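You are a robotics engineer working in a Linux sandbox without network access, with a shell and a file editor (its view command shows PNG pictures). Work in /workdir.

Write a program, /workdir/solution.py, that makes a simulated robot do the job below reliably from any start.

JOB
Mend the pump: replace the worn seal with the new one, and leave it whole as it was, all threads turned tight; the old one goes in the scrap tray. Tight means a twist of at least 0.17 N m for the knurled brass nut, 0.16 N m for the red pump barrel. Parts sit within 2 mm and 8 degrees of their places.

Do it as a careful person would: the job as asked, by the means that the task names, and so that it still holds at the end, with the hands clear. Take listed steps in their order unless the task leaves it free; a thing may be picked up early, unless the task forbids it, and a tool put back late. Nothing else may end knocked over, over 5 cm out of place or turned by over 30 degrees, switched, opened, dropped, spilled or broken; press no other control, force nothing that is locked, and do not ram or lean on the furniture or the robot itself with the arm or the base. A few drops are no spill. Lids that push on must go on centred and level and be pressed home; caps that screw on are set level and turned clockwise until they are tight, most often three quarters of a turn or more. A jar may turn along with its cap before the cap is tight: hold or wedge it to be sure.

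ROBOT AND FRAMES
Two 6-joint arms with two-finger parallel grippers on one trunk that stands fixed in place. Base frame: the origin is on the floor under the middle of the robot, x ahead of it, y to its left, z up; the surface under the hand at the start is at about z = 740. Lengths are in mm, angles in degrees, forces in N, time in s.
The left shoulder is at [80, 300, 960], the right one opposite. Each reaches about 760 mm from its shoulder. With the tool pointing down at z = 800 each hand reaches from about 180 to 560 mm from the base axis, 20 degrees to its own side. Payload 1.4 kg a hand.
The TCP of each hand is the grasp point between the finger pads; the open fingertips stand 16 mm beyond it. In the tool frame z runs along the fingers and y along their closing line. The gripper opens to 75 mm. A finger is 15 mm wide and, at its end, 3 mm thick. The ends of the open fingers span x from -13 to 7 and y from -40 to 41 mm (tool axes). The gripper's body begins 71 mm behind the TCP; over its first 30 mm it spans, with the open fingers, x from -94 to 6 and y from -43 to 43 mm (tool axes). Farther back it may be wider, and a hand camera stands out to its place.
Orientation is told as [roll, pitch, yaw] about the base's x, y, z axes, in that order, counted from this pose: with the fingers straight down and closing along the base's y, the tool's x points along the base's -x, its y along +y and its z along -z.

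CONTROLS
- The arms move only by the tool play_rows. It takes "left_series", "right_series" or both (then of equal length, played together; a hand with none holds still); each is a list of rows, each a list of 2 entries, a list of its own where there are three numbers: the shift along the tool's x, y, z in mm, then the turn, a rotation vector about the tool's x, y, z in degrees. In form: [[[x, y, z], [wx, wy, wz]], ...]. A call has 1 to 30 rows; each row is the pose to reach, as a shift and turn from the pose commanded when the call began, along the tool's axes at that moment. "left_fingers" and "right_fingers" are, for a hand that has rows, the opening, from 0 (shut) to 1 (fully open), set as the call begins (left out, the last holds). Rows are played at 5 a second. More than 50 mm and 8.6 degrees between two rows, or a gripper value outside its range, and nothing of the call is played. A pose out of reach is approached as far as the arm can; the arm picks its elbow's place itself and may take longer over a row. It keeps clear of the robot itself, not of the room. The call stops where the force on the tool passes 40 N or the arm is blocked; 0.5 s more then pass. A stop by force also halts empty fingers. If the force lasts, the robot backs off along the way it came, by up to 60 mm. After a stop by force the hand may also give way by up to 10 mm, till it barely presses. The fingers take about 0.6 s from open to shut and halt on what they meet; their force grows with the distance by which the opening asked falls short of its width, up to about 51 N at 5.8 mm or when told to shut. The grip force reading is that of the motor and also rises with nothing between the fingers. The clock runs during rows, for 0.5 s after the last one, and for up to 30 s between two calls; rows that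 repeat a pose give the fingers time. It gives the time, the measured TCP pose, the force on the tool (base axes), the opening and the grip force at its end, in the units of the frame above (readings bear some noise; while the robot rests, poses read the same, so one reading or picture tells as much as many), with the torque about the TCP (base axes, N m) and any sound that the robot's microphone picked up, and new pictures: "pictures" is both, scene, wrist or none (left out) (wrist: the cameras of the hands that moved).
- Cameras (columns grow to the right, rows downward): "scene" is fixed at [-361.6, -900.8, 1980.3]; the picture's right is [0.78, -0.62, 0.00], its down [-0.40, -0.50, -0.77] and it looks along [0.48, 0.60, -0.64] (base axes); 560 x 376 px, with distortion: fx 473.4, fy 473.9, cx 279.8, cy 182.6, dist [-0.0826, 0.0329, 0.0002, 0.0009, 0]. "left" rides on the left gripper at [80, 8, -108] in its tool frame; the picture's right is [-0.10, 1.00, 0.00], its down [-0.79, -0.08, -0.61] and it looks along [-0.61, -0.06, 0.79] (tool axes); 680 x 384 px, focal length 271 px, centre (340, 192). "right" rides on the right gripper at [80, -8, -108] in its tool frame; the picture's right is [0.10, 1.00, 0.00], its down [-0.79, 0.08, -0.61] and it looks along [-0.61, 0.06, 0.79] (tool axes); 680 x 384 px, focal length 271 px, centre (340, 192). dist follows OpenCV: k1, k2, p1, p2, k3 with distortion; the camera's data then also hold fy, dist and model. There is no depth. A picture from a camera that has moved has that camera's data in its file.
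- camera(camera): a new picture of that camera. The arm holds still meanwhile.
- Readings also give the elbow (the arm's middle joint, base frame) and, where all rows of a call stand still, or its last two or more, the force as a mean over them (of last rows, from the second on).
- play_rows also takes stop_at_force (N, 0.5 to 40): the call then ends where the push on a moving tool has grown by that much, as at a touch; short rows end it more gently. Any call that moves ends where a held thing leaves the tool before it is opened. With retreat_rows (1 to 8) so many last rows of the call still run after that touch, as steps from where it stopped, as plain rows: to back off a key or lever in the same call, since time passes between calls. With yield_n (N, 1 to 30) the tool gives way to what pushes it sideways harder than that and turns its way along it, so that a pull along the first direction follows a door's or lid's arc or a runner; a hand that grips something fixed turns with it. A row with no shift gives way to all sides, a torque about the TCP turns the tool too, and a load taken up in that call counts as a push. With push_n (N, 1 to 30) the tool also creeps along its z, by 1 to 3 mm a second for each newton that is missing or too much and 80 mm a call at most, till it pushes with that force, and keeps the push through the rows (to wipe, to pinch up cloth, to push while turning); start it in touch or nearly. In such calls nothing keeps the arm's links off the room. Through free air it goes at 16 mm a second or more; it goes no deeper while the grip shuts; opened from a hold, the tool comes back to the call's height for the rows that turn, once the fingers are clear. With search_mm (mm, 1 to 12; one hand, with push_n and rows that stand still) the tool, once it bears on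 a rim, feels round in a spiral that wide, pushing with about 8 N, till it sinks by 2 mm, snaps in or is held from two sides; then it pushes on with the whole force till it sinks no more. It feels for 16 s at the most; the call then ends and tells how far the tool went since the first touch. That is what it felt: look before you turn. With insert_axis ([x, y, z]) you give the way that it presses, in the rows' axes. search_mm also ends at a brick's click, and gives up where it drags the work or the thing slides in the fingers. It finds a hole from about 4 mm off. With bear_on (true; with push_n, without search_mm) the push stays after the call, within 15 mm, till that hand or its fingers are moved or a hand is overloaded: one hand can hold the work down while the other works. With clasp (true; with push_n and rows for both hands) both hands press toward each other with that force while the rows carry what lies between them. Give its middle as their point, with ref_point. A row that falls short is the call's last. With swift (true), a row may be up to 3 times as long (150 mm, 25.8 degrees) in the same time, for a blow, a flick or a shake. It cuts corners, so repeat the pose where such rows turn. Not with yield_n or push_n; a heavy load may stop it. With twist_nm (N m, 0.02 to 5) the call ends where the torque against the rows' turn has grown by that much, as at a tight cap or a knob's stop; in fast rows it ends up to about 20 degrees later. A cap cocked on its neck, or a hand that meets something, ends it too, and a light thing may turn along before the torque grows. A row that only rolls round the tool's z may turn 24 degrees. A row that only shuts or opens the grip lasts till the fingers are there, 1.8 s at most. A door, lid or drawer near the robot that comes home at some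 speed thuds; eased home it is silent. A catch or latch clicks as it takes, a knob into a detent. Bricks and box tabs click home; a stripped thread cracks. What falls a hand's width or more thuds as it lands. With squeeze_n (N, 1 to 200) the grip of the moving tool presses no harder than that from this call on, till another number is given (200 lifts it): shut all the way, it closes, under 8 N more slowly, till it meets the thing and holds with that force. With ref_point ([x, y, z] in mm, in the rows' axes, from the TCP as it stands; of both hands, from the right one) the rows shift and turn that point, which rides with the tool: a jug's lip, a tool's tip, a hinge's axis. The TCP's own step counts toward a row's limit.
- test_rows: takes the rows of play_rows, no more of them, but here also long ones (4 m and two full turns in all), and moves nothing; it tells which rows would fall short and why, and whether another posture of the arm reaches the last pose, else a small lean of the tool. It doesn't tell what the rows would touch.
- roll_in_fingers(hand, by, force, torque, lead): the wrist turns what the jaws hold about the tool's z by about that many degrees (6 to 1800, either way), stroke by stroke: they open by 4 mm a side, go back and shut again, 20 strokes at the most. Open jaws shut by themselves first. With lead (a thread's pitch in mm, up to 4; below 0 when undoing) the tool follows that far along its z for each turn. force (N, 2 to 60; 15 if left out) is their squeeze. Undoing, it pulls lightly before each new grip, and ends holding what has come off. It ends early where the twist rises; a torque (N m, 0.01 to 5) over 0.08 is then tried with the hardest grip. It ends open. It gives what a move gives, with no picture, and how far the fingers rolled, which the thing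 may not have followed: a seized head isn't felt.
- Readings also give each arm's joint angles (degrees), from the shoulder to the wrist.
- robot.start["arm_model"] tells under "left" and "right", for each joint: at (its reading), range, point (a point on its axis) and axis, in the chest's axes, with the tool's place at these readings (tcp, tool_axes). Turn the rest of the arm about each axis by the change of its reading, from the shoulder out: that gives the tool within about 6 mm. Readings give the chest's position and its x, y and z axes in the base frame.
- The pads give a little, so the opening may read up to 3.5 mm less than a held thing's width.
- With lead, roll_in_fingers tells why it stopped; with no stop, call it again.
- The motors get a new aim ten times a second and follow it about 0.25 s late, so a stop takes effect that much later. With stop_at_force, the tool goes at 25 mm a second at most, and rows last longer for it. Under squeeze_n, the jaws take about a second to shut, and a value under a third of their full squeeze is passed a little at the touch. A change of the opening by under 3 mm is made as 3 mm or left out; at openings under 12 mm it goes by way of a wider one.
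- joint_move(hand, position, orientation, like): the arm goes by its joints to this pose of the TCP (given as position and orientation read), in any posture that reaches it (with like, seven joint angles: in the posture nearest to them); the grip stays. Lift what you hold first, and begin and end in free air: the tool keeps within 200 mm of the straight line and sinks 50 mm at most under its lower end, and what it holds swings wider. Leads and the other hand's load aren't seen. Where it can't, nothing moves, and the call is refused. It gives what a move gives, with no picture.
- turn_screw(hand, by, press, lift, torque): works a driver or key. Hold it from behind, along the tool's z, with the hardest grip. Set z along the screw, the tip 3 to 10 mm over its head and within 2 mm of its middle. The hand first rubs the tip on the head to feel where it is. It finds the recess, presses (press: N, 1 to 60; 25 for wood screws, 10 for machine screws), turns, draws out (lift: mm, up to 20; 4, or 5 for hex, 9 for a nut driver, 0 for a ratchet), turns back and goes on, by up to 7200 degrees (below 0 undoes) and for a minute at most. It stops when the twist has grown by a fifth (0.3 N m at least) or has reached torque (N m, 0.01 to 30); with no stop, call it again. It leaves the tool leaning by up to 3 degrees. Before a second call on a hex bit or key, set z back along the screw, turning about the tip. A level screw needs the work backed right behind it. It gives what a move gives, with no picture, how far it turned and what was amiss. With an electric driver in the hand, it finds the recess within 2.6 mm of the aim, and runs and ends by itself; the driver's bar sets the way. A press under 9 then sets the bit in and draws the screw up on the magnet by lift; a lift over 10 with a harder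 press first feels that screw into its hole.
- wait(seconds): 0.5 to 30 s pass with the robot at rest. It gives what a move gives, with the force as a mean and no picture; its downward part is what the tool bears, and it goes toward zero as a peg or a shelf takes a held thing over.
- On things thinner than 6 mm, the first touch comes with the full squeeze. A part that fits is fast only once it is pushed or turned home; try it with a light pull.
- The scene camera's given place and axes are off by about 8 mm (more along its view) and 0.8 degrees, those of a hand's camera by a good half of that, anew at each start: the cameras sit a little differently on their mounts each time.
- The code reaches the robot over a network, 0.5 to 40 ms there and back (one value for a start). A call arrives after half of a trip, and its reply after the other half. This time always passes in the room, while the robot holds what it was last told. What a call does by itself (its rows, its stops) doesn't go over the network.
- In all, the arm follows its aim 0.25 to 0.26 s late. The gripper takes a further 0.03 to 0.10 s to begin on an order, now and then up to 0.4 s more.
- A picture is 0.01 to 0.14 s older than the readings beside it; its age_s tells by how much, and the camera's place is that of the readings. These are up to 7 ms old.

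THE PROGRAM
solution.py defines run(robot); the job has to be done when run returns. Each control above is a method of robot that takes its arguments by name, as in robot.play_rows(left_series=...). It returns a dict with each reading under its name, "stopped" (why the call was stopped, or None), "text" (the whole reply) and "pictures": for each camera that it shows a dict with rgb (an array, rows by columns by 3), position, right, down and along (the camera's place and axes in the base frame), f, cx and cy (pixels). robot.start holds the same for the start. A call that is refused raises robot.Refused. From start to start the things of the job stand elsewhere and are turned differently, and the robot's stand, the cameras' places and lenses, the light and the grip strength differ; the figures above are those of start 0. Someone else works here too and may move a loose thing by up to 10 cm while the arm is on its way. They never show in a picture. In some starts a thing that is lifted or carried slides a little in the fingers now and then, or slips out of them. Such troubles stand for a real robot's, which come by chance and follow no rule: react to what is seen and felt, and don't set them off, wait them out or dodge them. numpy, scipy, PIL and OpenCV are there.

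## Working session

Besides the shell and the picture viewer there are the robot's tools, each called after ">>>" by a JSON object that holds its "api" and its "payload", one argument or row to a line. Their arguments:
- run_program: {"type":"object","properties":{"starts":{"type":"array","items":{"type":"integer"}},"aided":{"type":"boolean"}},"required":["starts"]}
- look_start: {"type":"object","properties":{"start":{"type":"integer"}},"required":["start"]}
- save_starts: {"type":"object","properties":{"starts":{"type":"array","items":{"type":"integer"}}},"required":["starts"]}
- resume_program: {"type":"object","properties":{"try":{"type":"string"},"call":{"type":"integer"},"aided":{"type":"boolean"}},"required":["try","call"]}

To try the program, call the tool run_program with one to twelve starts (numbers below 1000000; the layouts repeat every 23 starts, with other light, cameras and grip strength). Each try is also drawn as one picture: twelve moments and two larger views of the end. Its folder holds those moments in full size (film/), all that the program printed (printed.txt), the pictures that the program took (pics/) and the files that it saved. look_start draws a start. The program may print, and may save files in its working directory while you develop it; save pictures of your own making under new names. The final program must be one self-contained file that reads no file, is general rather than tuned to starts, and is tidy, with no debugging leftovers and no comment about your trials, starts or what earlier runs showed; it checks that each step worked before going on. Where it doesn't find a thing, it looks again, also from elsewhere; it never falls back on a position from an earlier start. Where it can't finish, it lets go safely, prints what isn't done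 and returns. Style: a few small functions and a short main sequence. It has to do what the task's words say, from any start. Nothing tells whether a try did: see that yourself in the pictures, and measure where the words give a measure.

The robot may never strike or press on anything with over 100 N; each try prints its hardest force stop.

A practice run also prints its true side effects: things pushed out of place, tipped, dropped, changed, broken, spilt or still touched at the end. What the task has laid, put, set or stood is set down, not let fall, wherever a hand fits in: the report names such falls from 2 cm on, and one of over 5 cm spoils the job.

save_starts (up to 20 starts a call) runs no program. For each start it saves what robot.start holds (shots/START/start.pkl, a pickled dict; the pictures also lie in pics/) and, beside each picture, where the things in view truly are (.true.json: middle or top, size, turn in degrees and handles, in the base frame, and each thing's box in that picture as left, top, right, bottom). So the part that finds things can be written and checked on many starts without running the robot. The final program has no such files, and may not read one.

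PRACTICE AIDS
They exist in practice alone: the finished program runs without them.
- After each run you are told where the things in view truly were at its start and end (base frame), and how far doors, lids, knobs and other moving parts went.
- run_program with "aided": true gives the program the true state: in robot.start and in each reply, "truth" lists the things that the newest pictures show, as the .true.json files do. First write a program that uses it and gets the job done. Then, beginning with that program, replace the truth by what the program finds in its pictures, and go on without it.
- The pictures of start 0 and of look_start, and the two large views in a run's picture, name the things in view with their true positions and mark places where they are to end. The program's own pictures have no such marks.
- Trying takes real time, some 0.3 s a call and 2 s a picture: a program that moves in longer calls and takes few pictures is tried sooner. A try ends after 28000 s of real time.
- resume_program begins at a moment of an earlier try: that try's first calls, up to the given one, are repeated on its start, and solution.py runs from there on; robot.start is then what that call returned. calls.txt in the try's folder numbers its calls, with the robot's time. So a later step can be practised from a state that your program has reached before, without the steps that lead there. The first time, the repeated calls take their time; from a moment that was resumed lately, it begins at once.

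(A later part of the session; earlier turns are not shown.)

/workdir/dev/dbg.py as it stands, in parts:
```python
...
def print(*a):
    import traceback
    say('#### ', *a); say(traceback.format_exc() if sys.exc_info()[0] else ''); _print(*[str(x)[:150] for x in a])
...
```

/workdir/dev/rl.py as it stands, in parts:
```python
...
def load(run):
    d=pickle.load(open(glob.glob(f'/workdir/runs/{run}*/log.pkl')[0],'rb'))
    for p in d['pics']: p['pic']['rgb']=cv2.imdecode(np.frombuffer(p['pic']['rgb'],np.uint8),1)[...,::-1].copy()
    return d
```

```bash
cd /workdir/dev; cat p3_job.py
```

```text
# ---------------------------------------------------------------- the bench

SIDE_YAW = -5


class Bench:
    """What is where: the pump, the parts on it, and the loose things on the table."""

    OUTLOOKS = [((300, 290, 215), -10, 8), ((330, 130, 235), -25, 15), ((390, -10, 215), -45, 15),
                ((440, 270, 200), -25, 22), ((330, 30, 215), 20, 15), ((420, 330, 200), -75, 15)]
    PLACES = box(np.arange(220, 680, 4), np.arange(-260, 440, 4), TABLE)

    def __init__(self, hand, watcher):
        self.hand, self.watcher = hand, watcher
        self.mounted = {part: part.seat for part in (WORN, SPREADER, NUT, BARREL)}
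        self.poses = {}

    def on_axis(self, z, yaw=SIDE_YAW):
        return upright(self.poses[PUMP].p + UP * z, yaw)

    def off_axis(self, pose):
        return norm((pose.p - self.poses[PUMP].p)[:2])

    def travel(self, pose, opening=None):
        self.hand.travel(pose, 198 if BARREL in self.mounted else 162, opening)

    def pump_bodies(self):
        parts = [body for part, z in self.mounted.items() for body in placed(part.bodies, Pose(UP * z))]
        return PUMP.bodies + STUD + parts

    def anchor(self, view, degrees=3.0, span=22):
        """Corrects the view's camera pose by the pump, and tells whether the pump was seen."""
        seen, share = view.fit(self.pump_bodies(), self.poses[PUMP], 12, degrees, span)
        if share > .5:
            view.camera = self.poses[PUMP] @ seen.inv() @ view.camera
        return share > .5

    def side_view(self):
        view = self.watcher.look()
        view.masks += view.hulls(fingers(self.hand.width, [-1]) + PALM, self.hand.pose)
        return view

    def locate(self, degrees=3.0, hand=None):
        """Corrects a hand's pose by the pump, and returns the view that did."""
        hand = hand or self.hand
        for span in (22, 45, 90):
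            view = self.side_view() if hand is self.watcher else hand.look()
            if self.anchor(view, degrees, span):
                hand.correct(view.camera @ hand.mount.inv())
                return view
        raise Setback('the pump is not seen')

    def watch(self):
        """Brings the other hand, fingers shut, to where its camera sees the rod from the side."""
        for yaw in range(85, 40, -10):
            post = self.on_axis(195, yaw) @ upright((-275, 0, 0), -30) @ Pose((124, 0, 0)) @ grasp(0, 30)
            if self.watcher.reaches(post):
                break
        self.watcher.go(post, opening=0)
        for _ in range(2):
            self.locate(hand=self.watcher)

    def unwatch(self):
        self.watcher.go(upright((310, -360, TABLE)) @ grasp(200, 0))

    def sight(self):
        """Where the held part's foot is from the foot of the pump, as the two cameras see it."""
        hand, near, side = self.hand, self.locate(1), self.side_view()
        near.load = []
        tilt = 2 if hand.held is BARREL else .01
        found, share = near.fit(hand.held.pinched(hand.width), hand.part, 3, (tilt, tilt, .01), 0, side)
        if share > .5:
            hand.hold = found.inv() @ hand.pose
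        return hand.part.p - self.poses[PUMP].p

    def gauge(self, part):
        """Notes at what height the part sits on the rod, if it is there, be it askew on its end."""
        views, (points, colour) = (self.locate(1), self.side_view()), part.marks[0]
        self.mounted.pop(part, None)
        for view in views:
            view.masks += view.hulls(SEAL.bodies, self.on_axis(SEAL.seat)) if part is SPREADER else []
        found, share = best(views[0].fit(part.bodies, self.on_axis(z), (.3, .3, 4), .01, 0, views[1])
                            for z in np.arange(part.seat, STUD_TOP + 1, 4.5))
        if share > .45:
            self.mounted[part] = found.p[2] - TABLE
        elif all(view.shows(colour, self.on_axis(STUD_TOP - 2) @ points).mean() > .4 for view in views):
            self.mounted[part] = STUD_TOP - 2

    def outlooks(self):
        for (x, y, z), yaw, lean in self.OUTLOOKS:
            self.travel(upright((x, y, TABLE), yaw) @ grasp(z, lean), None if self.hand.held else 75)
            yield self.hand.look()

    def find_pump(self):
        hand = self.hand
        for view in self.outlooks():
            guess, score = view.search(PUMP.marks, self.PLACES)
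            seen, share = view.fit(self.pump_bodies(), guess, 25, 6, 20) if score > .25 else (None, 0)
            if share > .6:
                break
        else:
            raise Trouble('the pump is not found')
        self.poses[PUMP] = upright([*seen.p[:2], TABLE], bearing(seen.R[:, 0]))
        hand.correct(self.poses[PUMP] @ seen.inv() @ hand.pose)
        far_read, far_true = hand.read.p, hand.pose.p
        self.travel(self.on_axis(198, hand.arm.outward(seen.p)) @ Pose((-20, 0, 0)) @ grasp(0, 22))
        self.locate()
        slew = bearing(far_read - hand.read.p) - bearing(far_true - hand.pose.p)
        shift = upright(hand.read.p * [1, 1, 0], slew) @ Pose(hand.pose.p * [-1, -1, 0])
        self.poses[PUMP], true = shift @ self.poses[PUMP], shift @ hand.pose
        hand.twist = Pose((-44, 0, 0)) @ upright((0, 0, 0), angle(hand.read.R.T @ true.R)[2]) @ Pose((44, 0, 0))
        hand.correct(true)

    def spot(self, thing, views):
        """Notes where the views show a loose thing, near its last place if it has one, and tells whether they do."""
        near = norm(self.PLACES - self.poses[thing].p, axis=1) < 120 if thing in self.poses else slice(None)
        pose, score = best(view.search(thing.marks, self.PLACES[near]) for view in views)
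        if score > .45:
            self.poses[thing] = pose
        return score > .45

    def survey(self, wanted):
        """Looks over the table, from one outlook after another, until the wanted thing is seen."""
        views = []
        for view in self.outlooks():
            self.anchor(view)
            views.append(view)
            if len(views) > 1 and self.spot(wanted, views):
                break
        else:
            self.poses.pop(wanted, None)
            if not self.spot(wanted, views):
                raise Trouble(f'the {wanted.name} is not found')
        for thing in {TRAY, SEAL} - {wanted, self.hand.held, *self.mounted}:
            self.spot(thing, views)
        return views

    def bulk(self, *others):
        """Middles, radii and heights of all things but those named."""
        rows = np.array([[*(pose @ np.array([x, y, 0]))[:2], radius, height] for thing, pose in self.poses.items()
                         if thing not in others for x, y, radius, height in thing.bulk])
        return rows[:, :2], rows[:, 2], rows[:, 3]

    def approach(self, point, holds, opening, *others):
        """A frame at the point and a hold with which the hand comes down to it unhindered."""
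        hand, (middles, radii, heights) = self.hand, self.bulk(*others)

        def gap(pose):
            points = (pose @ envelope(opening))[:, None]
            return np.maximum(norm(points[..., :2] - middles, axis=2) - radii, points[..., 2] - TABLE - heights).min()

        for rooms in ((35, 22, 12), (4,)):
            for hold, room, yaw in product(holds, rooms, sorted(range(-105, 106, 15), key=abs)):
                frame = upright(point, hand.arm.outward(point) + yaw)
                pose = frame @ hold
                if gap(pose) > room and hand.reaches(pose) and all(
                        gap(hand.arm.drawn_in(pose.moved(UP * z))) > room for z in (60, 110)):
                    return frame, hold
        raise Setback('there is no free way for the hand')

    def free_place(self, part):
        """A bare place on the table, away from other things."""
        views = self.survey(TRAY)
        places = box(np.arange(280, 420, 10), np.arange(-40, 380, 10), TABLE)
        around = places[:, None] + lathe((5, 0), (22, 0), (40, 0), (60, 0), n=12)
        places = places[np.any([view.shows('wood', around) for view in views], axis=0).all(1)]
        if not len(places):
            raise Setback(f'there is no free place for the {part.name}')
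        middles, radii, heights = self.bulk(part)
        room = norm(places[:, None, :2] - middles, axis=2) - radii - .7 * np.maximum(heights, part.bulk[0][3])
        liked = self.poses[PUMP].p + ([-80, 260, 0] if part is BARREL else [-150, 0, 0])
        return places[np.argmax(np.minimum(room.min(1), 50) - .15 * norm(places - liked, axis=1))]

    def recheck(self, thing, close=False):
        """Looks at a loose thing from near by and tells how far it is from where it was thought to be."""
        view, before = self.hand.look(), self.poses[thing]
        seen = close or self.spot(thing, [view])
        if seen:
            pose, share = view.fit(thing.bodies, self.poses[thing], (10, 10, 3), (.7, .7, 5), 30 if thing is TRAY else 12)
            seen = share > .35
            self.poses[thing] = upright(pose.p, bearing(pose.R[:, 0])) if seen else before
        return norm(((self.poses[thing].p - before.p) @ view.camera.R)[:2 if close else 3]) if seen else np.inf


# ---------------------------------------------------------------- at the table

def pick(bench, part):
    """Takes a loose part from the table."""
    hand, opening, lost = bench.hand, part.width + 20, part not in bench.poses
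    for _ in range(8):
        if lost:
            bench.survey(part)
        frame, hold = bench.approach(bench.poses[part].p, [grasp(part.tips, lean) for lean in part.leans], opening, part)
        over = lambda z: Pose(bench.poses[part].p + UP * z, frame.R) @ hold
        bench.travel(over(100 if part is BARREL else 65), opening)
        moved = bench.recheck(part)
        lost = moved == np.inf
        if moved > 25:
            continue
        hand.go(over(18), mm=15)
        if bench.recheck(part, close=True) > 10:
            continue
        hand.settle(over(14 if part.tips < 3 else 0), 2)
        if bench.recheck(part, close=True) > 5:
            continue
        if part.tips < 3:
            hand.go(over(-6), mm=4)
            hand.relax()
        if hand.grip(part, grasp(part.tips, lean_of(frame.inv() @ hand.pose)), part.squeeze):
            hand.go(over(40), mm=12)
            hand.look()
            if hand.holds_well():
                del bench.poses[part]
                return
            lay(bench, Pose(bench.poses[part].p, frame.R))
        hand.release(opening)
    raise Trouble(f'the {part.name} cannot be taken')


def lay(bench, frame):
    """Lowers the held part till it or the fingertips bear on what is below, lets go, and sees that it stays."""
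    hand, part = bench.hand, bench.hand.held
    over = lambda z: frame.moved(UP * z) @ hand.hold
    low = max(0, frame.p[2] - (over(0) @ envelope(0))[:, 2].min())
    hand.go(over(low - 6), mm=4)
    hand.relax()
    hand.release(part.width + (20 if part is BARREL else 12))
    hand.go(over(80 if part is BARREL else 60), mm=12)
    bench.poses[part] = upright(frame.p)
    if bench.recheck(part, close=True) > 20:
        raise Setback(f'the {part.name} is not where it was laid')


def set_down(bench, frame):
    bench.travel(frame.moved(UP * 32) @ bench.hand.hold)
    bench.hand.look()
    lay(bench, frame)


def park(bench, place):
    part = bench.hand.held
    set_down(bench, bench.approach(place, [bench.hand.hold], part.width + 20, part)[0])


def scrap(bench):
    """Lays the held seal in the tray."""
    hand, holds, lost = bench.hand, [grasp(WORN.tips, lean) for lean in WORN.leans], TRAY not in bench.poses
    for _ in range(5):
        if lost:
            bench.survey(TRAY)
        frame, hold = bench.approach(bench.poses[TRAY].p + UP * 4, holds, 42, TRAY, WORN)
        bench.travel(frame.moved(UP * 80) @ hold)
        moved = bench.recheck(TRAY)
        if moved < 25:
            return set_down(bench, Pose(bench.poses[TRAY].p + UP * 4, frame.R) @ hold @ hand.hold.inv())
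        lost = moved == np.inf
    raise Trouble('the scrap tray is not found')


# ---------------------------------------------------------------- at the pump

TIGHT = .28  # N m, over what the turning hand reads before the part seats


def foot(bench):
    """Height of the held part's foot above the table."""
    return bench.hand.part.p[2] - TABLE


def slide(bench, z, **options):
    """Moves the held part straight up or down, till its foot is at that height."""
    hand = bench.hand
    goal = hand.as_true(hand.goal)
    hand.go(goal.moved(UP * (TABLE + z - (goal @ hand.hold.inv()).p[2])), **options)


def reach_for(bench, part):
    """Brings the open fingers down round a part on the pump."""
    top = 190 if BARREL in bench.mounted else 154
    bench.travel(bench.on_axis(top + 16 - part.rod_hold.p[2]) @ part.rod_hold, part.width + 24)
    bench.locate()
    bench.hand.go(bench.on_axis(bench.mounted[part] + 2) @ part.rod_hold, mm=12)


def seize(bench, part, yaw=SIDE_YAW):
    """Grips a part on the pump; the open fingers are already near it."""
    hand, z = bench.hand, bench.mounted[part]
    for within in (2.5 if part.pitch else 1, 1, 1, 1):
        bench.locate()
        hand.settle(bench.on_axis(z, yaw) @ part.rod_hold, within)
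        if hand.grip(part, part.rod_hold, 200):
            return
        z += 1.5 * np.sign(hand.width - part.width)
        hand.release(part.width + 24)
    raise Setback(f'the {part.name} cannot be gripped')


def stroke(bench, part, hold):
    """The clockwise and the anticlockwise end of the widest turning stroke, and the thread's advance in it."""
    yaws = bench.hand.arm.outward(bench.poses[PUMP].p) + np.arange(-75, 76, 15)
    yaws = [yaw for yaw in yaws if bench.hand.reaches(bench.on_axis(part.seat + part.travel + 12, yaw) @ hold)]
    if len(yaws) < 4:
        raise Setback('the pump is out of reach')
    return yaws[0], yaws[-1], part.pitch * (yaws[-1] - yaws[0]) / 360


def swing(bench, z, hold, yaw, **options):
    """Turns the hand about the rod."""
    hand = bench.hand
    now = bearing((hand.as_true(hand.goal) @ hold.inv()).R[:, 0])
    yaws = np.linspace(now, yaw, 2 + int(abs(yaw - now) / 16))[1:]
    hand.go(*[bench.on_axis(z, yaw) @ hold for yaw in yaws], degrees=8.2, **options)


def follows(bench, z, lift=15):
    """Whether the gripped part follows a light pull."""
    before = foot(bench)
    slide(bench, z + lift, mm=7)
    if foot(bench) > before + 6:
        return True
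    slide(bench, z, mm=7)
    return False


def unscrew(bench, part):
    """Turns the part, stroke by stroke, till it follows a light pull."""
    first, last, advance = stroke(bench, part, part.rod_hold)
    for done in np.arange(bench.mounted[part] - part.seat + advance, 1.7 * part.travel, advance):
        swing(bench, bench.mounted[part], part.rod_hold, first)
        seize(bench, part, first)
        z = bench.mounted[part] = part.seat + min(done, part.travel)
        late = done > .6 * part.travel
        swing(bench, z, part.rod_hold, last, twist_nm=.4 if late else 2)
        if late and follows(bench, z, 15 if done < 1.2 * part.travel else 30):
            return swing(bench, z + 25, part.rod_hold, SIDE_YAW)
        bench.hand.release(part.width + 24)
    raise Setback(f'the {part.name} does not come loose')


def ease_out(bench):
    """Lifts the spreader to the rod's end; while the worn seal clings to it, it is pressed back and rocked."""
    hand, seat = bench.hand, bench.on_axis(SPREADER.seat - 2)
    bench.watch()
    for tilt in (6, 7, 8, 9):
        slide(bench, STUD_TOP - 2, mm=6)
        bench.gauge(WORN)
        if bench.mounted.get(WORN, np.inf) < foot(bench) - 11:
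            return bench.unwatch()
        bench.mounted[WORN] = WORN.seat
        hand.go(seat @ hand.hold, mm=4, push=8)
        hand.go(*[seat.moved(0, (tilt * k, 0, 0)) @ hand.hold for k in (1, 1, -1, -1, 1, 1, -.6, -.6, 0)], push=4)
    raise Setback('the worn seal clings to the spreader')


def withdraw(bench, part):
    """Lifts the held part clear of the rod."""
    for z in (165, 170, 185, 205):
        slide(bench, z, mm=8)
        if bench.hand.stopped:
            break
        bench.hand.look()
        if foot(bench) > 149:
            bench.mounted.pop(part, None)
            return
    raise Setback(f'the {part.name} does not come off')


def draw_off(bench, part):
    """Frees a part on the pump and takes it off the rod."""
    reach_for(bench, part)
    unscrew(bench, part) if part.pitch else seize(bench, part)
    if part is SPREADER:
        ease_out(bench)
    withdraw(bench, part)


def seal_is_round(hand):
    """The loose seal gives to the lightest grip; squeezed with the rod's end in its hole, it turns round."""
    return hand.held is SEAL and hand.width > SEAL.width - 1.3


def sits_well(bench):
    """Whether the held part sits in the fingers so that it can be put on the rod."""
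    hand = bench.hand
    return (hand.holds_well() and not seal_is_round(hand)
            and 8 < lean_of(hand.hold) < 31 and hand.reaches(bench.on_axis(162) @ hand.hold))


def fetch(bench, part):
    """Brings a loose part over the rod; if it sits badly in the fingers, it is set down and taken anew."""
    hand = bench.hand
    for _ in range(4):
        if not hand.held:
            pick(bench, part)
        bench.travel(bench.on_axis(162) @ hand.hold)
        hand.look()
        if sits_well(bench):
            return
        hand.clench()
        bench.unwatch()
        park(bench, bench.free_place(part))
    raise Trouble(f'the {part.name} does not stay in the fingers')


def centre(bench, top):
    """Trims the held part till it hovers over what reaches up to that height, and tells how high it is over it."""
    hand = bench.hand
    for attempt in range(9):
        offset, arc = bench.sight() - UP * top, hand.leverage(hand.q)[:, 1]
        height, towards = offset[2], lambda z: arc * z / arc[2] - offset
        caught = height < -2.5 or seal_is_round(hand)
        if height < 7 and norm(towards(height)) < (3 if caught else .35 + .1 * attempt):
            return height
        if norm(offset[:2]) > 12:
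            break
        hand.trim(towards(height) * [1, 1, 0] if 1.5 < height < 7 else towards(max(4.5, height / 2)), free=height > 1.5)
    return 0


def land(bench, part):
    """Starts the held part on the rod, and tells whether it sits centred there."""
    hand, (top, deeper) = bench.hand, (SEAL_TOP, 8) if part is BARREL else (STUD_TOP, 2)
    bench.sight()
    hand.go(bench.on_axis(STUD_TOP + 21) @ hand.hold)
    hand.settle(bench.on_axis(STUD_TOP + 16) @ hand.hold, 2.5)
    if part is BARREL:
        centre(bench, NUT_TOP)
    height = centre(bench, top)
    for squeeze in (1, 5, 7.5, 7.5):
        hand.sink(max(0, height) + deeper)
        *aside, height = bench.sight() - UP * top
        if norm(aside) > 3:
            break
        if part is SEAL and norm(aside) < 1.5:
            hand.clench(squeeze)
        if seal_is_round(hand) if part is SEAL else height < 2:
            return part in (SEAL, BARREL) or norm(aside) < 1.7
    return False


def press(bench, z):
    """Moves the held part down to that height. Where it sticks, the seal is pushed harder and the rest is shivered on."""
    hand, push, step, tries = bench.hand, 4, 1, 7 if bench.hand.held is SEAL else 3
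    while foot(bench) > z + (7 if hand.held is SEAL else 2.5) and tries and bench.off_axis(hand.part) < 6:
        before = foot(bench)
        hand.go(bench.on_axis(max(z, before - step)) @ hand.hold, mm=4, push=push)
        bench.locate(1)
        step = 25 if foot(bench) < before - 3 else 1
        if step == 1 and hand.held is SEAL:
            push, tries = push + 4, tries - 1
        elif step == 1:
            hand.trim(bench.sight() * [-1, -1, 0] - 2 * UP, free=False)
            tries -= 1
    home = tries > 0 and bench.off_axis(hand.part) < 6
    for push in (max(20, push + 4), 12, 3) if home and hand.held is SEAL else (push, push / 2):
        hand.go(bench.on_axis(z if home else foot(bench)) @ hand.hold, push=push)
    bench.locate(1)
    return home


def lower_barrel(bench):
    """Eases the barrel over the seal, down to just above its thread."""
    if not press(bench, 105):
        return False
    slide(bench, 68, mm=8)
    bench.sight()
    return True


def push_home(bench, part):
    """Presses the held part down the rod, starts its thread if it has one, and tells whether it is on for good."""
    hand, z = bench.hand, part.seat + part.travel
    hand.clench()
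    if hand.width < part.width - 3.5:  # the seal squashes unless the rod is in it
        return False
    home = press(bench, z)
    if not part.pitch:
        return foot(bench) < STUD_TOP - 7 and bench.off_axis(hand.part) < 6
    if home:
        bench.unwatch()
        swing(bench, z, hand.hold, stroke(bench, part, hand.hold)[0], push=4, twist_nm=.3)
        if not follows(bench, z):
            return True
        swing(bench, z + 20, hand.hold, SIDE_YAW)
    return False


def slip_on(bench, part):
    """Slides the part down the rod, from the table or from where it has stuck."""
    hand = bench.hand
    for _ in range(4):
        if part in bench.mounted:
            reach_for(bench, part)
            seize(bench, part)
        else:
            fetch(bench, part)
        bench.watch()
        started = part in bench.mounted or land(bench, part) and (part is not BARREL or lower_barrel(bench))
        if started and push_home(bench, part):
            bench.mounted[part] = min(bench.mounted.get(part, np.inf), part.seat + part.travel)
            return
        hand.clench()
        hand.relax()
        withdraw(bench, part)
    raise Setback(f'the {part.name} does not go on')


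def tighten(bench, z, idle):
    """Turns on in small steps while the twist rises, and tells whether it has come to TIGHT."""
    hand = bench.hand
    yaw = bearing(hand.part.R[:, 0])
    for step in range(1, 16):
        hand.go(bench.on_axis(z, yaw - 2.5 * step) @ hand.hold)
        hand.play([hand.aim] * 4)
        twist = hand.torque[2] - idle
        if twist > TIGHT or twist < .06 and step > 2:
            break
    return twist > TIGHT


def screw_down(bench, part):
    """Runs the part down its thread, stroke by stroke, and turns it tight."""
    hand, hold, idle = bench.hand, part.rod_hold, []
    first, last, advance = stroke(bench, part, hold)
    for _ in np.arange(0, 1.7 * part.travel, advance):
        z = bench.mounted[part] = max(part.seat, bench.mounted[part] - advance)
        hand.release(part.width + 24)
        swing(bench, z, hold, last)
        seize(bench, part, last)
        swing(bench, z, hold, first, twist_nm=.25)
        if not hand.stopped:
            idle.append(hand.torque[2])
        elif tighten(bench, z, np.median(idle or [.12])):
            return
    raise Setback(f'the {part.name} does not come tight')


def inspect(bench, part):
    """Lets go, steps back, and sees where on the rod the part sits."""
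    hand = bench.hand
    hand.relax()
    hand.release(part.width + 24)
    swing(bench, 0, bench.on_axis(0, bearing(-hand.pose.R[:, 0])).inv() @ hand.pose, SIDE_YAW)
    bench.mounted.setdefault(part, part.seat)
    bench.travel(bench.on_axis(202 if part is BARREL else 165) @ grasp(0, 22))
    bench.watch()
    bench.gauge(part)
    bench.unwatch()


# ---------------------------------------------------------------- the steps of the job

def take_off(bench, part):
    """Takes a part off the pump and lays it aside, the worn seal in the tray."""
    if part is WORN and not bench.hand.held and part not in bench.mounted:
        pick(bench, part)
    elif part not in bench.mounted and not bench.hand.held:
        return
    place = None if part is WORN else bench.free_place(part)
    if part in bench.mounted:
        draw_off(bench, part)
    scrap(bench) if part is WORN else park(bench, place)


def put_on(bench, part):
    """Puts a part on the pump, tight if it has a thread, and sees that it sits home."""
    slip_on(bench, part)
    if part.pitch:
        screw_down(bench, part)
    inspect(bench, part)
    if bench.mounted.get(part, np.inf) > part.seat + (1.5 if part.pitch else 4):
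        raise Setback(f'the {part.name} is not home')


def recover(bench, part):
    """After a setback: finds out whether the part is on the rod, in the fingers or on the table."""
    hand = bench.hand
    bench.unwatch()
    if hand.held and part not in bench.mounted and (foot(bench) > 146 or bench.off_axis(hand.part) > 15):
        park(bench, bench.free_place(part))
    elif bench.off_axis(hand.pose) < 35 and part not in bench.poses:
        inspect(bench, part)
    elif part not in bench.mounted:
        hand.release(part.width + 20)
        bench.poses.setdefault(part, upright([*hand.pose.p[:2], TABLE]))


def persist(step, bench, part):
    """Does a step, and after a setback takes it up again."""
    for attempt in range(5):
        try:
            if attempt:
                recover(bench, part)
            return step(bench, part)
        except Setback as setback:
            print(f'Setback: {setback}')
    raise Trouble(f'the {part.name} keeps going wrong')


def prepare(bench):
    for hand, side in ((bench.watcher, -1), (bench.hand, 1)):
        for x, y in ((290, 320), (270, 260), (270, 380)):
            hand.go(upright((x, y * side, TABLE)) @ grasp(130, -6), opening=75)
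            if hand.calibrate():
                break
    bench.unwatch()
    bench.find_pump()
    bench.watch()
    bench.unwatch()


def stand_clear(bench):
    """Lays down what the hand still holds, and takes both hands away."""
    hand = bench.hand
    with suppress(Trouble, hand.robot.Refused):
        if hand.held:
            recover(bench, hand.held)
    with suppress(Trouble, hand.robot.Refused):
        bench.unwatch()
        next(bench.outlooks())


def run(robot):
    bench = Bench(Hand(robot, 'left'), Hand(robot, 'right'))
    steps = [(take_off, part) for part in (BARREL, NUT, SPREADER, WORN)]
    steps += [(put_on, part) for part in (SEAL, SPREADER, NUT, BARREL)]
    try:
        prepare(bench)
        while steps:
            persist(steps[0][0], bench, steps[0][1])
            del steps[0]
        print('The pump is mended.')
    except (Trouble, robot.Refused) as trouble:
        print(f'Stopped: {trouble}. Not done:', ', '.join(f"{step.__name__.replace('_', ' ')} the {part.name}" for step, part in steps))
    stand_clear(bench)
```

```bash
cd /workdir/dev; cat build.sh; cat dbg*.py | head -150; cat s.sh w.sh x.sh; ls ../runs/051_start32/pics | sed -n 1,100p | tr '\n' ' '
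```

```text
#!/bin/bash
# build.sh [main file]
cd /workdir/dev; cat p1_base.py p2_hand.py p3_job.py dbg.py $1 > ../solution.py; cd ..; python -c "import solution"


import pickle, sys, copy as _copy, time as _time
LOG, PICS, SNAP, OUT = [], [], [], []
np.set_printoptions(suppress=True, linewidth=200)
THINGS = {t.name: t for t in (SEAL, WORN, SPREADER, NUT, BARREL, PUMP, TRAY)}
ROBOT = {}
def _tag(depth=2):
    fr = sys._getframe(depth); names = []
    while fr and len(names) < 3 and fr.f_code.co_name != 'run':
        n = fr.f_code.co_name
        if n not in ('play', 'note', '<module>', 'main', 'run', 'wrapped', '<lambda>', '<genexpr>', 'best') and not n.startswith('_'): names.append(n)
        fr = fr.f_back
    return '<'.join(names)
def say(*a):
    OUT.append(' '.join(str(np.round(x, 2)) if isinstance(x, (np.ndarray, float, np.floating)) else str(x) for x in a))
def _truth(r):
    return {t['name'].split()[-1] if 'seal' not in t['name'] else t['name']: (t['centre'], t['yaw'], t['tilt']) for t in r.get('truth', []) if any(w in t['name'] for w in ('seal', 'spreader', 'nut', 'barrel', 'scrap tray'))}
_note = Hand.note
def _note2(h, r):
    _note(h, r)
    aim = getattr(h, 'aim', h.read)
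    LOG.append(dict(tag=_tag(), side=h.side, r={k: v for k, v in r.items() if k not in ('pictures', 'truth', 'arm_model')}, aim=(aim.p, aim.R), pose=(h.pose.p, h.pose.R), goal=getattr(h, 'goal', aim).p))
    e = Rotation.from_matrix(h.pose.R @ DOWN).as_euler('xyz', degrees=True)
    part = f" part={np.round((h.pose @ h.hold.inv()).p - [0, 0, TABLE], 1)}" if h.held else ''
    say(f"{r['time']:6.1f} {h.side[0]} {_tag():24s} p={np.round(h.pose.p, 1)} o={np.round(e, 1)} miss={np.round(getattr(h, 'goal', aim).p - h.read.p, 1)} F={r[h.side + '_force']} Tz={h.torque[2]} w={h.width} g={r[h.side + '_gripper_force']}{part}")
    extra = [l for l in r['text'].split('\n') if not l.startswith(('left_', 'right_', 'time', 'chest', 'left joints allow', 'right joints allow', 'stops so far', 'taken', 'truth'))]
    if extra: say('       !', ' | '.join(extra)[:300])
Hand.note = _note2
class Spy:
    def __init__(s, robot): s.r, s.start, s.n, s.Refused = robot, robot.start, 0, robot.Refused
    def __getattr__(s, k):
        def f(**kw):
            s.n += 1; s.last = getattr(s.r, k)(**kw); return s.last
        return f
_look = Hand.look
def _look2(h, **kw):
    before = h.hold
    v = _look(h, **kw); r = h.robot.last; pic = dict(r['pictures'][h.side])
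    pic['rgb'] = cv2.imencode('.jpg', pic['rgb'][..., ::-1], [cv2.IMWRITE_JPEG_QUALITY, 97, cv2.IMWRITE_JPEG_SAMPLING_FACTOR, cv2.IMWRITE_JPEG_SAMPLING_FACTOR_444])[1].tobytes()
    PICS.append(dict(side=h.side, pic=pic, camera=(v.camera.p, v.camera.R), read=(h.read.p, h.read.R), mount=(h.mount.p, h.mount.R), gain=h.gain, width=float(h.width), t=LOG[-1]['r']['time'], tag=_tag(), truth=_truth(r),
                     held=h.held and h.held.name, hold=h.held and (before.p, before.R), masks=v.masks, load=v.load, fits=ROBOT.pop('fits', [])))
    t = _truth(r).get(h.held.name) if h.held else None
    say(f'       pic {len(PICS) - 1} {_tag()}', *(['hold', h.hold.inv().p, angle(h.hold.R @ DOWN), 'part', (h.pose @ h.hold.inv()).p - [0, 0, TABLE], 'truth', t] if h.held else []))
    return v
Hand.look = _look2
_fit = View.fit
def _fit2(v, bodies, guess, mm, degrees, span, *others):
    pose, share = _fit(v, bodies, guess, mm, degrees, span, *others)
    rel = v.camera.inv() @ pose
    rec = dict(bodies=[(np.float32(b[0]), b[1], b[2]) for b in bodies], rel=(rel.p, rel.R), share=share, guess=(guess.p, guess.R), camera=(v.camera.p, v.camera.R), args=(mm, degrees, span))
    tag = _tag()
    (ROBOT.setdefault('fits', []) if tag.startswith('look') else PICS[-1 - len(others)]['fits']).append(rec)
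    for o in others:
        rel = o.camera.inv() @ pose; PICS[-1]['fits'].append(dict(rec, rel=(rel.p, rel.R), camera=(o.camera.p, o.camera.R))); PICS[-1]['masks'] = o.masks
    say('         fit', tag.split('<')[0], share, 'd', pose.p - guess.p, angle(pose.R @ guess.R.T))
    return pose, share
View.fit = _fit2
_search = View.search
def _search2(v, marks, places):
    pose, score = _search(v, marks, places)
    name = [n for n, t in THINGS.items() if t.marks is marks]
    if score > .2: say('         search', *name, float(score), pose.p[:2], round(bearing(pose.R[:, 0])), 'truth', PICS[-1]['truth'].get({'scrap tray': 'tray', 'pump': 'barrel'}.get(name[0], name[0])))
    return pose, score
View.search = _search2
_correct = Hand.correct
def _correct2(h, true):
    _correct(h, true); say('         error', h.error.p, angle(h.error.R), 'true', h.pose.p)
Hand.correct = _correct2
def _hand_state(h):
    P = lambda p: p and (p.p.tolist(), p.R.tolist())
    return dict(poses={k: P(getattr(h, k)) for k in ('error', 'twist', 'aim', 'goal', 'mount', 'hold')}, lead=h.lead.tolist(), sag=h.sag.tolist(), gain=np.array(h.gain).tolist(), held=h.held and h.held.name)
def snap(bench, name):
    h = bench.hand; P = lambda p: p and (p.p.tolist(), p.R.tolist())
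    SNAP.append(dict(name=name, calls=h.robot.n, time=LOG[-1]['r']['time'], **_hand_state(h), watcher=_hand_state(bench.watcher),
                     mounted={k.name: float(z) for k, z in bench.mounted.items()}, things={k.name: P(p) for k, p in bench.poses.items()}))
    say('==== SNAP', name, LOG[-1]['r']['time'])
def restore(robot, S):
    P = lambda p: p and Pose(p[0], np.array(p[1])); hands = []
    for side, T in (('left', S), ('right', S.get('watcher'))):
        if side not in robot.start.get('pictures', {}):
            robot.start.setdefault('pictures', {})[side] = robot.camera(camera=side)['pictures'][side]
        h = Hand(robot, side); hands.append(h)
        if T:
            for k, p in T['poses'].items(): setattr(h, k, P(p))
            h.lead, h.gain, h.held = np.array(T['lead']), np.array(T['gain']), THINGS.get(T['held'])
            h.sag = np.array(T.get('sag', np.zeros(6)))
    b = Bench(*hands)
    b.mounted = {THINGS[k]: z for k, z in S['mounted'].items()}; b.poses = {THINGS[k]: P(p) for k, p in S['things'].items()}
    return b
_sight = Bench.sight
def _sight2(b):
    o = _sight(b); h = b.hand
    say('   SIGHT', o, 'tilt', angle(h.part.R @ upright((0, 0, 0), bearing(h.part.R[:, 0])).R.T)[:2], 'hold', h.hold.inv().p, 'truth', PICS[-1]['truth'].get(h.held.name) or PICS[-2]['truth'].get(h.held.name)); return o
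Bench.sight = _sight2
_gauge = Bench.gauge
def _gauge2(b, part):
    o = _gauge(b, part); say('   GAUGE', part.name, float(b.mounted.get(part, -1)), 'truth', PICS[-1]['truth'].get(part.name) or PICS[-2]['truth'].get(part.name)); return o
Bench.gauge = _gauge2
def _stage(name):
    f = globals().get(name)
    def wrapped(bench, *a, **k):
        snap(bench, name + ' ' + ' '.join(getattr(x, 'name', '') for x in a)); return f(bench, *a, **k)
    wrapped.__name__ = name
    if f: globals()[name] = wrapped
for _n in ('take_off', 'put_on', 'land', 'screw_down', 'recover', 'ease_out'): _stage(_n)
_print = print
def print(*a):
    import traceback
    say('#### ', *a); say(traceback.format_exc() if sys.exc_info()[0] else ''); _print(*[str(x)[:150] for x in a])
_run = globals().get('run')
def run(robot):
    import traceback
    t = _time.time(); spy = Spy(robot)
    try: (globals().get('main') or _run)(spy)
    except Exception: say(traceback.format_exc()); _print(traceback.format_exc()[-200:])
    finally:
        pickle.dump(dict(log=LOG, pics=PICS, snaps=SNAP, ncalls=spy.n), open('log.pkl', 'wb')); open('trace.txt', 'w').write('\n'.join(OUT) + '\n')
        _print('real', round(_time.time() - t), 'cpu', round(_time.process_time()), 'pics', len(PICS), 'last', SNAP and SNAP[-1]['name'])
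#!/bin/bash
# s.sh run : one line per stage, with setbacks and gauges
for r in /workdir/runs/$1*; do echo "== $(basename $r)"; grep -E "SNAP|####|GAUGE|heard|! stopped" $r/trace.txt | grep -v _gauge | grep -vE "SNAP (slip_on|lower_b|ease_out)" | sed -E 's/ +/ /g; s/==== SNAP //; s/truth \(\[[^,]*,[^,]*, ([^]]*)\], [^,]*, ([0-9]*)\)/T\1 t\2/; s/; the commanded.*//; s/\(left hand\)//; s/\.0,/,/g; s/stopped in row [0-9]+ : the//; s/take_off/off/; s/put_on/on/; s/ GAUGE [a-z ]*/G /; s/#### Setback: the/SB/; s/torque grew.*/tq/; s/screw_down [a-z]*/screw/; s/ ([0-9]+)\.[0-9]$/ \1/' | cut -c1-60 | tr '\n' '|' | cut -c1-${2:-900}; done
#!/bin/bash
# w.sh run t0 t1 [chars]: very compact trace with grip force
r=$(ls -d /workdir/runs/$1* | sort | head -1)
awk -v a=$2 -v b=$3 '/^ *[0-9]+\.[0-9] [lr] /{t=$1} t>=a && t<=b' $r/trace.txt | grep -E "^ *[0-9]+\.[0-9] l |SIGHT|GAUGE|####|  ! " | sed -E 's/ +/ /g; s/\[ /[/g; s/ \]/]/g; s/ l / /; s/ p=\[[^]]*\]//; s/ o=\[[^]]*\]//; s/ miss=\[[^]]*\]//; s/F=\[[^,]*,[^,]*, ([^]]*)\]/F\1/; s/ Tz=[-0-9.]*//; s/ tilt \[[^]]*\]//; s/ hold \[[^]]*\]//; s/ truth \(\[([^]]*)\], [^,]*, ([0-9]*)\)/ T \1 t\2/; s/\.0,/,/g; s/ part=\[[^ ]* [^ ]* ([^]]*)\]/ z\1/; s/shiver<//; s/(<[a-z_]+)+//; s/ w=/ w/; s/ g=([0-9]+)\.[0-9]/ g\1/; s/SIGHT/S/; s/([0-9]\.[0-9])[0-9]/\1/g; s/; the commanded.*//; s/\.0 t/ t/' | tr '\n' '|' | cut -c1-${4:-3000}; echo
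#!/bin/bash
# x.sh run t0 t1 [chars]: compact trace with positions, searches and fits
r=$(ls -d /workdir/runs/$1* | sort | head -1)
awk -v a=$2 -v b=$3 '/^ *[0-9]+\.[0-9] [lr] /{t=$1} t>=a && t<=b' $r/trace.txt | grep -E "^ *[0-9.]+ l |search |fit (rech|look)|truth|pic .*recheck|####|  ! " | sed -E 's/ +/ /g; s/\[ /[/g; s/ \]/]/g; s/ l / /; s/ miss=\[[^]]*\]//; s/ o=\[[^]]*\]//; s/ Tz=\S+//; s/(<[a-z_]+)+//; s/F=\[[^,]*,[^,]*, ([^]]*)\]/F\1/; s/(fit .* d \[[^]]*\]).*/\1/; s/fit recheck/fit/; s/ recheck$//; s/ g=0\.[0-9]//; s/\.0,/,/g; s/([0-9]\.[0-9])[0-9]([] ])/\1\2/g' | cut -c1-140 | tr '\n' '|' | cut -c1-${4:-2500}; echo
000_left.json 000_left.png 000_right.json 000_right.png 000_scene.json 000_scene.png 002_right.json 002_right.png 003_right.json 003_right.png 005_left.json 005_left.png 006_left.json 006_left.png 011_left.json 011_left.png 015_left.json 015_left.png 018_left.json 018_left.png 021_right.json 021_right.png 022_right.json 022_right.png 027_left.json 027_left.png 030_left.json 030_left.png 034_left.json 034_left.png 038_left.json 038_left.png 046_left.json 046_left.png 053_left.json 053_left.png 060_left.json 060_left.png 067_left.json 067_left.png 076_left.json 076_left.png 085_left.json 085_left.png 093_left.json 093_left.png 101_left.json 101_left.png 105_left.json 105_left.png 110_left.json 110_left.png 114_left.json 114_left.png 117_left.json 117_left.png 120_left.json 120_left.png 124_left.json 124_left.png 131_left.json 131_left.png 137_left.json 137_left.png 144_left.json 144_left.png 150_left.json 150_left.png 157_left.json 157_left.png 163_left.json 163_left.png 169_left.json 169_left.png 176_left.json 176_left.png 182_left.json 182_left.png 189_left.json 189_left.png 197_left.json 197_left.png 205_left.json 205_left.png 213_left.json 213_left.png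 220_left.json 220_left.png 227_left.json 227_left.png 230_left.json 230_left.png 235_left.json 235_left.png 239_left.json 239_left.png 242_left.json 242_left.png 245_left.json 245_left.png 
```

```bash
cd /workdir/dev; cat mock.py; cat sub.py; cat cr.py; cat full.py
```

```text
# control-flow and reach check with an ideal robot and ideal vision
import sys, json, glob, pickle, time
exec(''.join(open('/workdir/dev/'+f).read() for f in ('p1_base.py','p2_hand.py','p3_job.py')), globals())
class Robot:
    class Refused(Exception): pass
    def __init__(s,n):
        s.start=pickle.load(open(f'/workdir/shots/{n}/start.pkl','rb')); s.t=0; s.pics=0; s.calls=0; s.tw=0; s.far=[]
        s.arm={k:Arm(s.start,k) for k in ('left','right')}; s.q={k:a.rest for k,a in s.arm.items()}; s.w={k:75. for k in s.arm}
        s.pose={k:Pose(s.start[k+'_position'],Rotation.from_euler('xyz',s.start[k+'_orientation'],degrees=True).as_matrix()@DOWN) for k in s.arm}
    def play_rows(s,**o):
        k='left' if 'left_series' in o else 'right'; rows=o[k+'_series']; assert 1<=len(rows)<=30
        prev=Pose()
        for p,w in rows:
            P=Pose(p,turn(w)); assert norm(P.p-prev.p)<=50 and norm(angle(P.R@prev.R.T))<=8.6; prev=P
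        s.pose[k]=s.pose[k]@P; q=s.arm[k].solve(s.pose[k],s.q[k])
        if q is None: s.far.append(sys._getframe(3).f_code.co_name)
        else: s.q[k]=q
        if k+'_fingers' in o:
            assert 0<=o[k+'_fingers']<=1
            s.w[k]=o[k+'_fingers']*75 or (PART[0].width-2.5*(o.get('squeeze_n')==1) if k=='left' else 0)
        s.t+=len(rows)/5+.5; s.calls+=1
        stop=None
        if o.get('twist_nm')==.25 and B[0].mounted[PART[0]]<=PART[0].seat: stop='torque'
        ja=np.zeros(7); ja[s.arm[k].used]=s.q[k]
        return {k+'_position':s.pose[k].p,k+'_orientation':Rotation.from_matrix(s.pose[k].R@DOWN).as_euler('xyz',degrees=True),k+'_width':s.w[k],
                k+'_torque':[0,0,.1 if len(rows)!=4 else .5],k+'_joint angles':ja,'stopped':stop,'text':''}
    def camera(s,camera): s.pics+=1; return s.start
PART,B=[None],[None]
_persist=persist
def persist(step,bench,part): PART[0],B[0]=part,bench; return _persist(step,bench,part)
View.fit=lambda v,b,g,*a:(g,.9)
View.shows=lambda v,c,p:np.ones(p.shape[:-1],bool)
def search(v,marks,places):
    t=[t for t in (SEAL,WORN,SPREADER,NUT,BARREL,PUMP,TRAY) if t.marks is marks][0]
    return (B[0] and B[0].poses.get(t)) or TRUE[t],.9
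View.search=search
Hand.FRICTION=Hand.SOFTNESS=np.zeros(6)
_press=press
def press(b,z): b.hand.go(b.on_axis(z)@b.hand.hold); return _press(b,z)
Hand.calibrate=lambda h:True
_follows=follows
def follows(b,z,*a): r=_follows(b,z,*a); return r and sys._getframe(1).f_code.co_name=='unscrew' and z>=PART[0].seat+PART[0].travel or (slide(b,z) and False)
_drawn=Arm.drawn_in
def drawn(a,pose):
    r=_drawn(a,pose); d=norm(r.p-pose.p); names=[]; f=sys._getframe(1)
    while f: names.append(f.f_code.co_name); f=f.f_back
    if d>1 and 'approach' not in names: DR[f'{PART[0] and PART[0].name}:'+'<'.join([n for n in names if n not in ('angles','go','<genexpr>','travel')][:1])]=round(d)
    return r
Arm.drawn_in=drawn
for n in map(int,sys.argv[1:]) if sys.argv[1:] else range(23):
    T={}; DR={}; PART[0]=B[0]=None
    for f in glob.glob(f'/workdir/shots/{n}/pics/*.true.json'):
        for t in json.load(open(f))['things']: T[t['name']]=t
    TRUE={t:upright([*T[k]['centre'][:2],TABLE],T[k]['yaw']) for t,k in ((SEAL,'new seal'),(TRAY,'scrap tray'),(PUMP,'red pump barrel'))}
    r=Robot(n); t=time.time(); MSG=[]; _p=print; print=lambda *a:MSG.append(str(a[0])[:50]); run(r); print=_p; DR={k:v for k,v in DR.items() if k.split(':')[1] not in ('pick','fetch','scrap','set_down')}; print(n,set(MSG),'t',round(r.t),'calls',r.calls,'pics',r.pics,'unreached',set(r.far),DR,round(time.time()-t))
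def sub(f, a, b):
    s=open(f).read(); assert s.count(a)==1, (f, a, s.count(a)); open(f,'w').write(s.replace(a,b))
def fun(f, name, new, indent=''):
    """replace a whole function"""
    import re
    s=open(f).read()
    m=re.search(rf'^{indent}def {name}\(.*?(?=\n\n{"" if indent else chr(10)}{indent}\S|\n\n\n\S|\Z)', s, re.S|re.M)
    assert m, name
    open(f,'w').write(s[:m.start()]+new.strip('\n')+s[m.end():]+('\n' if m.end()==len(s) else ''))
# cr.py run cols scale u v hw hh pics... : plain crops
import sys; sys.path.insert(0,'/workdir/dev')
from rl2 import *
d=load(sys.argv[1]); cols=int(sys.argv[2]); sc=float(sys.argv[3]); u,v,hw,hh=map(int,sys.argv[4:8]); ims=[]
for k in map(int,sys.argv[8:]):
    im=cv2.resize(d['pics'][k]['pic']['rgb'][v-hh:v+hh,u-hw:u+hw],None,fx=sc,fy=sc,interpolation=cv2.INTER_CUBIC).copy()
    cv2.putText(im,str(k),(3,15),0,.5,(255,255,0),1); ims.append(im)
while len(ims)%cols: ims.append(ims[0]*0)
cv2.imwrite('/tmp/m.png',np.vstack([np.hstack(ims[i:i+cols]) for i in range(0,len(ims),cols)])[...,::-1])
# full.py run cols scale picIdx... : whole pictures with the last two fits drawn
import sys; sys.path.insert(0,'/workdir/dev')
from rl2 import *
d=load(sys.argv[1]); cols=int(sys.argv[2]); sc=float(sys.argv[3]); ims=[]
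for k in map(int,sys.argv[4:]):
    p=d['pics'][k]; v=mkview(p)
    im=cv2.resize(p['pic']['rgb'],None,fx=sc,fy=sc,interpolation=cv2.INTER_AREA if sc<1 else cv2.INTER_CUBIC).copy()
    for f,col in zip(p['fits'][::-1],[(255,0,255),(0,255,255)]):
        for _,model,_ in v.outline(f['bodies'],Pose(*f['rel'])):
            for u in (v.pixels(Pose(*f['rel'])@model)+.5)*sc-.5: cv2.circle(im,tuple(np.int32(np.round(u))),1 if sc>1 else 0,col,-1)
    cv2.putText(im,str(k),(3,15),0,.5,(255,255,0),1); ims.append(im)
while len(ims)%cols: ims.append(ims[0]*0)
cv2.imwrite('/tmp/m.png',np.vstack([np.hstack(ims[i:i+cols]) for i in range(0,len(ims),cols)])[...,::-1])
```

```bash
cd /workdir/dev; cat rl2.py; python full.py 051_start32 2 1 156 160; grep -n -A4 "pic 156\|pic 160" ../runs/051_start32/trace.txt | cut -c1-200
```

```text
import sys, pickle, glob, importlib.util
import numpy as np, cv2
np.set_printoptions(suppress=True, linewidth=220)
ns={}
exec(''.join(open('/workdir/dev/'+f).read() for f in ('p1_base.py','p2_hand.py','p3_job.py')), globals())
def load(run):
    d=pickle.load(open(sorted(glob.glob(f'/workdir/runs/{run}*/log.pkl'))[0],'rb'))
    for p in d['pics']: p['pic']['rgb']=cv2.imdecode(np.frombuffer(p['pic']['rgb'],np.uint8),1)[...,::-1].copy()
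    return d
START=pickle.load(open('/workdir/shots/1/start.pkl','rb'))
def plot(panels, T=None, W=1250, H=165, out='/tmp/m.png'):
    """panels: list of (label, [(t, y), ...])"""
    cols=[(200,80,0),(0,0,220),(0,150,0),(150,0,150)]
    T=T or (min(np.min(t) for _,c in panels for t,_ in c),max(np.max(t) for _,c in panels for t,_ in c))
    ims=[]
    for label,curves in panels:
        im=np.full((H,W,3),255,np.uint8); lo=min(np.min(y) for _,y in curves); hi=max(np.max(y) for _,y in curves)+1e-6
        step=[s for s in (.05,.1,.2,.5,1,2,5,10,20,50,100) if (hi-lo)/s<8][0]
        Y=lambda y:H-8-(np.array(y)-lo)/(hi-lo)*(H-16)
        for g in np.arange(np.ceil(lo/step)*step,hi,step):
            cv2.line(im,(45,int(Y(g))),(W,int(Y(g))),(220,220,220)); cv2.putText(im,f'{g:.1f}',(0,int(Y(g))+4),0,.38,(0,0,0))
        for (t,y),c in zip(curves,cols):
            pts=np.int32(np.c_[50+(np.array(t)-T[0])/(T[1]-T[0])*(W-60),Y(y)]); cv2.polylines(im,[pts],False,c,1,cv2.LINE_AA)
            for p in pts: cv2.circle(im,tuple(p),2,c,-1)
        cv2.putText(im,str(label),(55,14),0,.5,(0,0,0)); im[-1]=0; ims.append(im)
    cv2.imwrite(out,np.vstack(ims))
def joints(d,t0=0,t1=1e9):
    arm=Arm(START,'left'); T,QA,QR=[],[],[]
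    for e in d['log']:
        r=e['r']
        if t0<=r['time']<=t1 and e['side']=='left':
            q=np.array(r['left_joint angles'])[arm.used]
            read=Pose(r['left_position'],Rotation.from_euler('xyz',r['left_orientation'],degrees=True).as_matrix()@DOWN)
            T.append(r['time']); QA.append(arm.angles(Pose(*e['aim']),q)); QR.append(arm.angles(read,q))
    return np.array(T),np.array(QA),np.array(QR)
def mkview(p, camera=None):
    v=View(p['pic'],p['gain'],camera or Pose(*p['camera'])); v.masks=p['masks']; return v
880:       pic 156 recheck<pick<fetch
881-         search barrel 0.42 [396. 370.] -40 truth ([390.0, 353.0, 804.0], -5.0, 0)
882- 877.6 l go<travel<travel         p=[391.4 362.4 916. ] o=[ -0.  -19.5  11.2] miss=[3.3 0.1 3.1] F=[-0.5, -1.9, -2.7] Tz=0.07 w=52.8 g=0.0
883- 880.4 l go<travel<travel         p=[299.1 288.2 973.4] o=[-0.2 -8.8 -9.3] miss=[-1.9  2.3 -2.7] F=[3.8, 1.0, 1.0] Tz=0.06 w=74.6 g=0.0
884-       pic 157 outlooks<survey<pick
--
900:       pic 160 recheck<pick<fetch
901-         search barrel 0.42 [396. 368.] -70 truth ([390.0, 353.0, 804.0], -5.0, 0)
902- 891.8 l go<travel<travel         p=[389.5 369.3 917.9] o=[ -0.  -19.8  12. ] miss=[ 2.8 -0.5  1.2] F=[0.9, -0.3, -1.2] Tz=0.04 w=52.8 g=0.1
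903- 894.5 l go<travel<travel         p=[297.3 289.4 972.9] o=[-0.3 -8.4 -9.3] miss=[-0.1  1.1 -2.2] F=[4.7, 1.4, 0.9] Tz=0.03 w=74.6 g=0.0
904-       pic 161 outlooks<survey<pick
```

View /tmp/m.png

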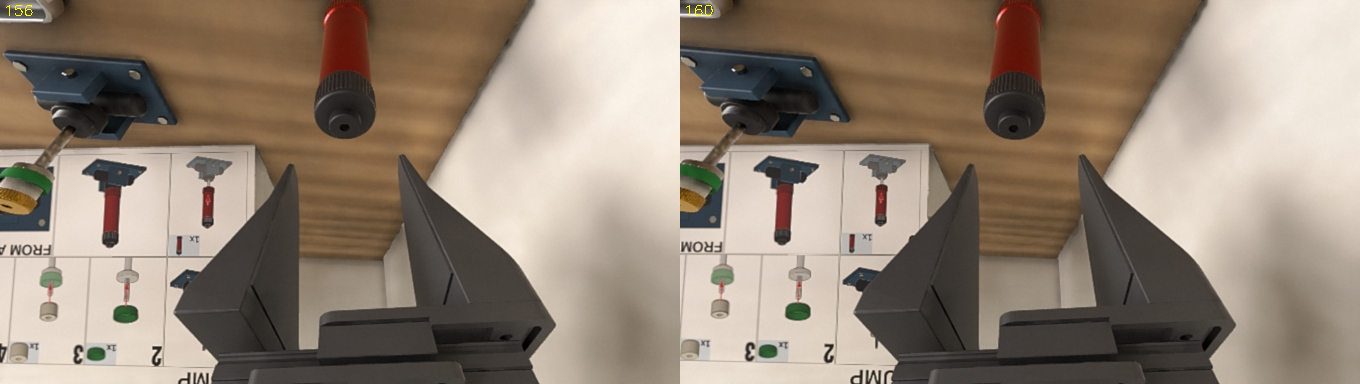

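```bash
cd /workdir/dev; cat e36.py; cat e33.py; cat > t_moved.py <<'EOF'
import sys,glob,pickle,numpy as np
for f in sorted(glob.glob(f'/workdir/runs/{sys.argv[1]}*/log.pkl')):
    d=pickle.load(open(f,'rb')); last={}; out=[]; heldsince=set()
    for k,p in enumerate(d['pics']):
        if p['held']: heldsince.add(p['held'])
        for n,(c,y,t) in p['truth'].items():
            c=np.array(c)
            if n in last and np.linalg.norm(c-last[n])>8 and n not in heldsince and abs(c[2]-last[n][2])<3 and c[2]<810:
                out.append(f"{n} t={p['t']:.0f} pic{k} {last[n][:2]}->{c[:2]} {p['tag'][:22]}")
            last[n]=c
            if n!=p['held'] and p['side']=='left': heldsince.discard(n)
    print(f.split('/')[-2], out)
EOF
python t_moved.py 051; python t_moved.py 045
```

```text
MODE = [None]
def _grip(self, part, hold, squeeze):
    opening, squeeze = MODE[0]
    self.play([self.aim] * 4, opening, squeeze_n=200)
    if squeeze: self.play([self.aim], 0, squeeze_n=squeeze)
    self.held, self.hold = part, hold
    return True
Hand.grip = _grip
def main(robot):
    S = state(robot); bench = restore(robot, S); hand = bench.hand; part = SEAL
    def rec():
        v = hand.look(); v.load = []; f, share = v.seen_from(H[0] @ hand.mount).fit(SEAL.pinched(hand.width), H[0] @ hand.hold.inv(), (2, .5, 1), (.01, 3, .01), 5)
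        say('RESULT', f"z{f.p[2]:.1f} w{hand.width} g{LOG[-1]['r']['left_gripper_force']:.0f}")
    frame, hold = bench.approach(bench.poses[part].p, [grasp(1.4, 19)], 48, part); H = [hold]
    over = lambda z: Pose(bench.poses[part].p + UP * z, frame.R) @ hold
    bench.travel(over(65), 48); bench.recheck(part)
    for k, mode in enumerate([(25.4, 1), (25.4, 0), (24, 0), (22.5, 0)] * 4):
        MODE[0] = mode; say('RESULT', k, 'M', mode)
        try:
            hand.go(over(18), mm=15); bench.recheck(part, close=True)
            hand.settle(over(14), 2.5)
            hand.go(over(-6), mm=4); hand.relax()
            hand.grip(part, hold, 1); rec()
            hand.go(over(25), mm=12); rec()
            for _ in range(2):
                hand.go(over(25).moved([0, 100, 0], [0, 0, 20]), over(25).moved([-30, 100, 30]), over(25))
                hand.settle(over(20), .1); hand.play([hand.aim] * 25); rec()
            hand.go(over(-4), mm=4); hand.relax()
        except Setback as e:
            print(e)
        hand.release(48); hand.go(over(65)); bench.recheck(part)
def main(robot):
    S = state(robot); bench = restore(robot, S); hand = bench.hand; place = bench.poses[SEAL].p * [1, 1, 0] + UP * TABLE
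    for k in range(10):
        try:
            fetch(bench, SEAL); bench.watch()
            ok = land(bench, SEAL)
            if ok: hand.play([hand.aim], 0, squeeze_n=200)
            say('RESULT', k, ok, 'w', hand.width)
            hand.relax(); withdraw(bench, SEAL); bench.unwatch(); park(bench, place)
        except Setback as e:
            print(e); recover(bench, SEAL)
            if SEAL in bench.mounted:
                reach_for(bench, SEAL); seize(bench, SEAL); say('RESULT seized', hand.width); withdraw(bench, SEAL)
051_start10 []
051_start12 []
051_start13 []
051_start20 []
051_start21 []
051_start23 []
051_start25 []
051_start28 []
051_start30 []
051_start32 []
051_start42 []
051_start45 []
045_start10 []
045_start12 []
045_start13 []
045_start14 []
045_start15 []
045_start17 []
045_start18 []
045_start20 []
045_start21 []
045_start8 ['spreader t=618 pic121 [322.  88.]->[370.  41.] recheck<pick<fetch']
```

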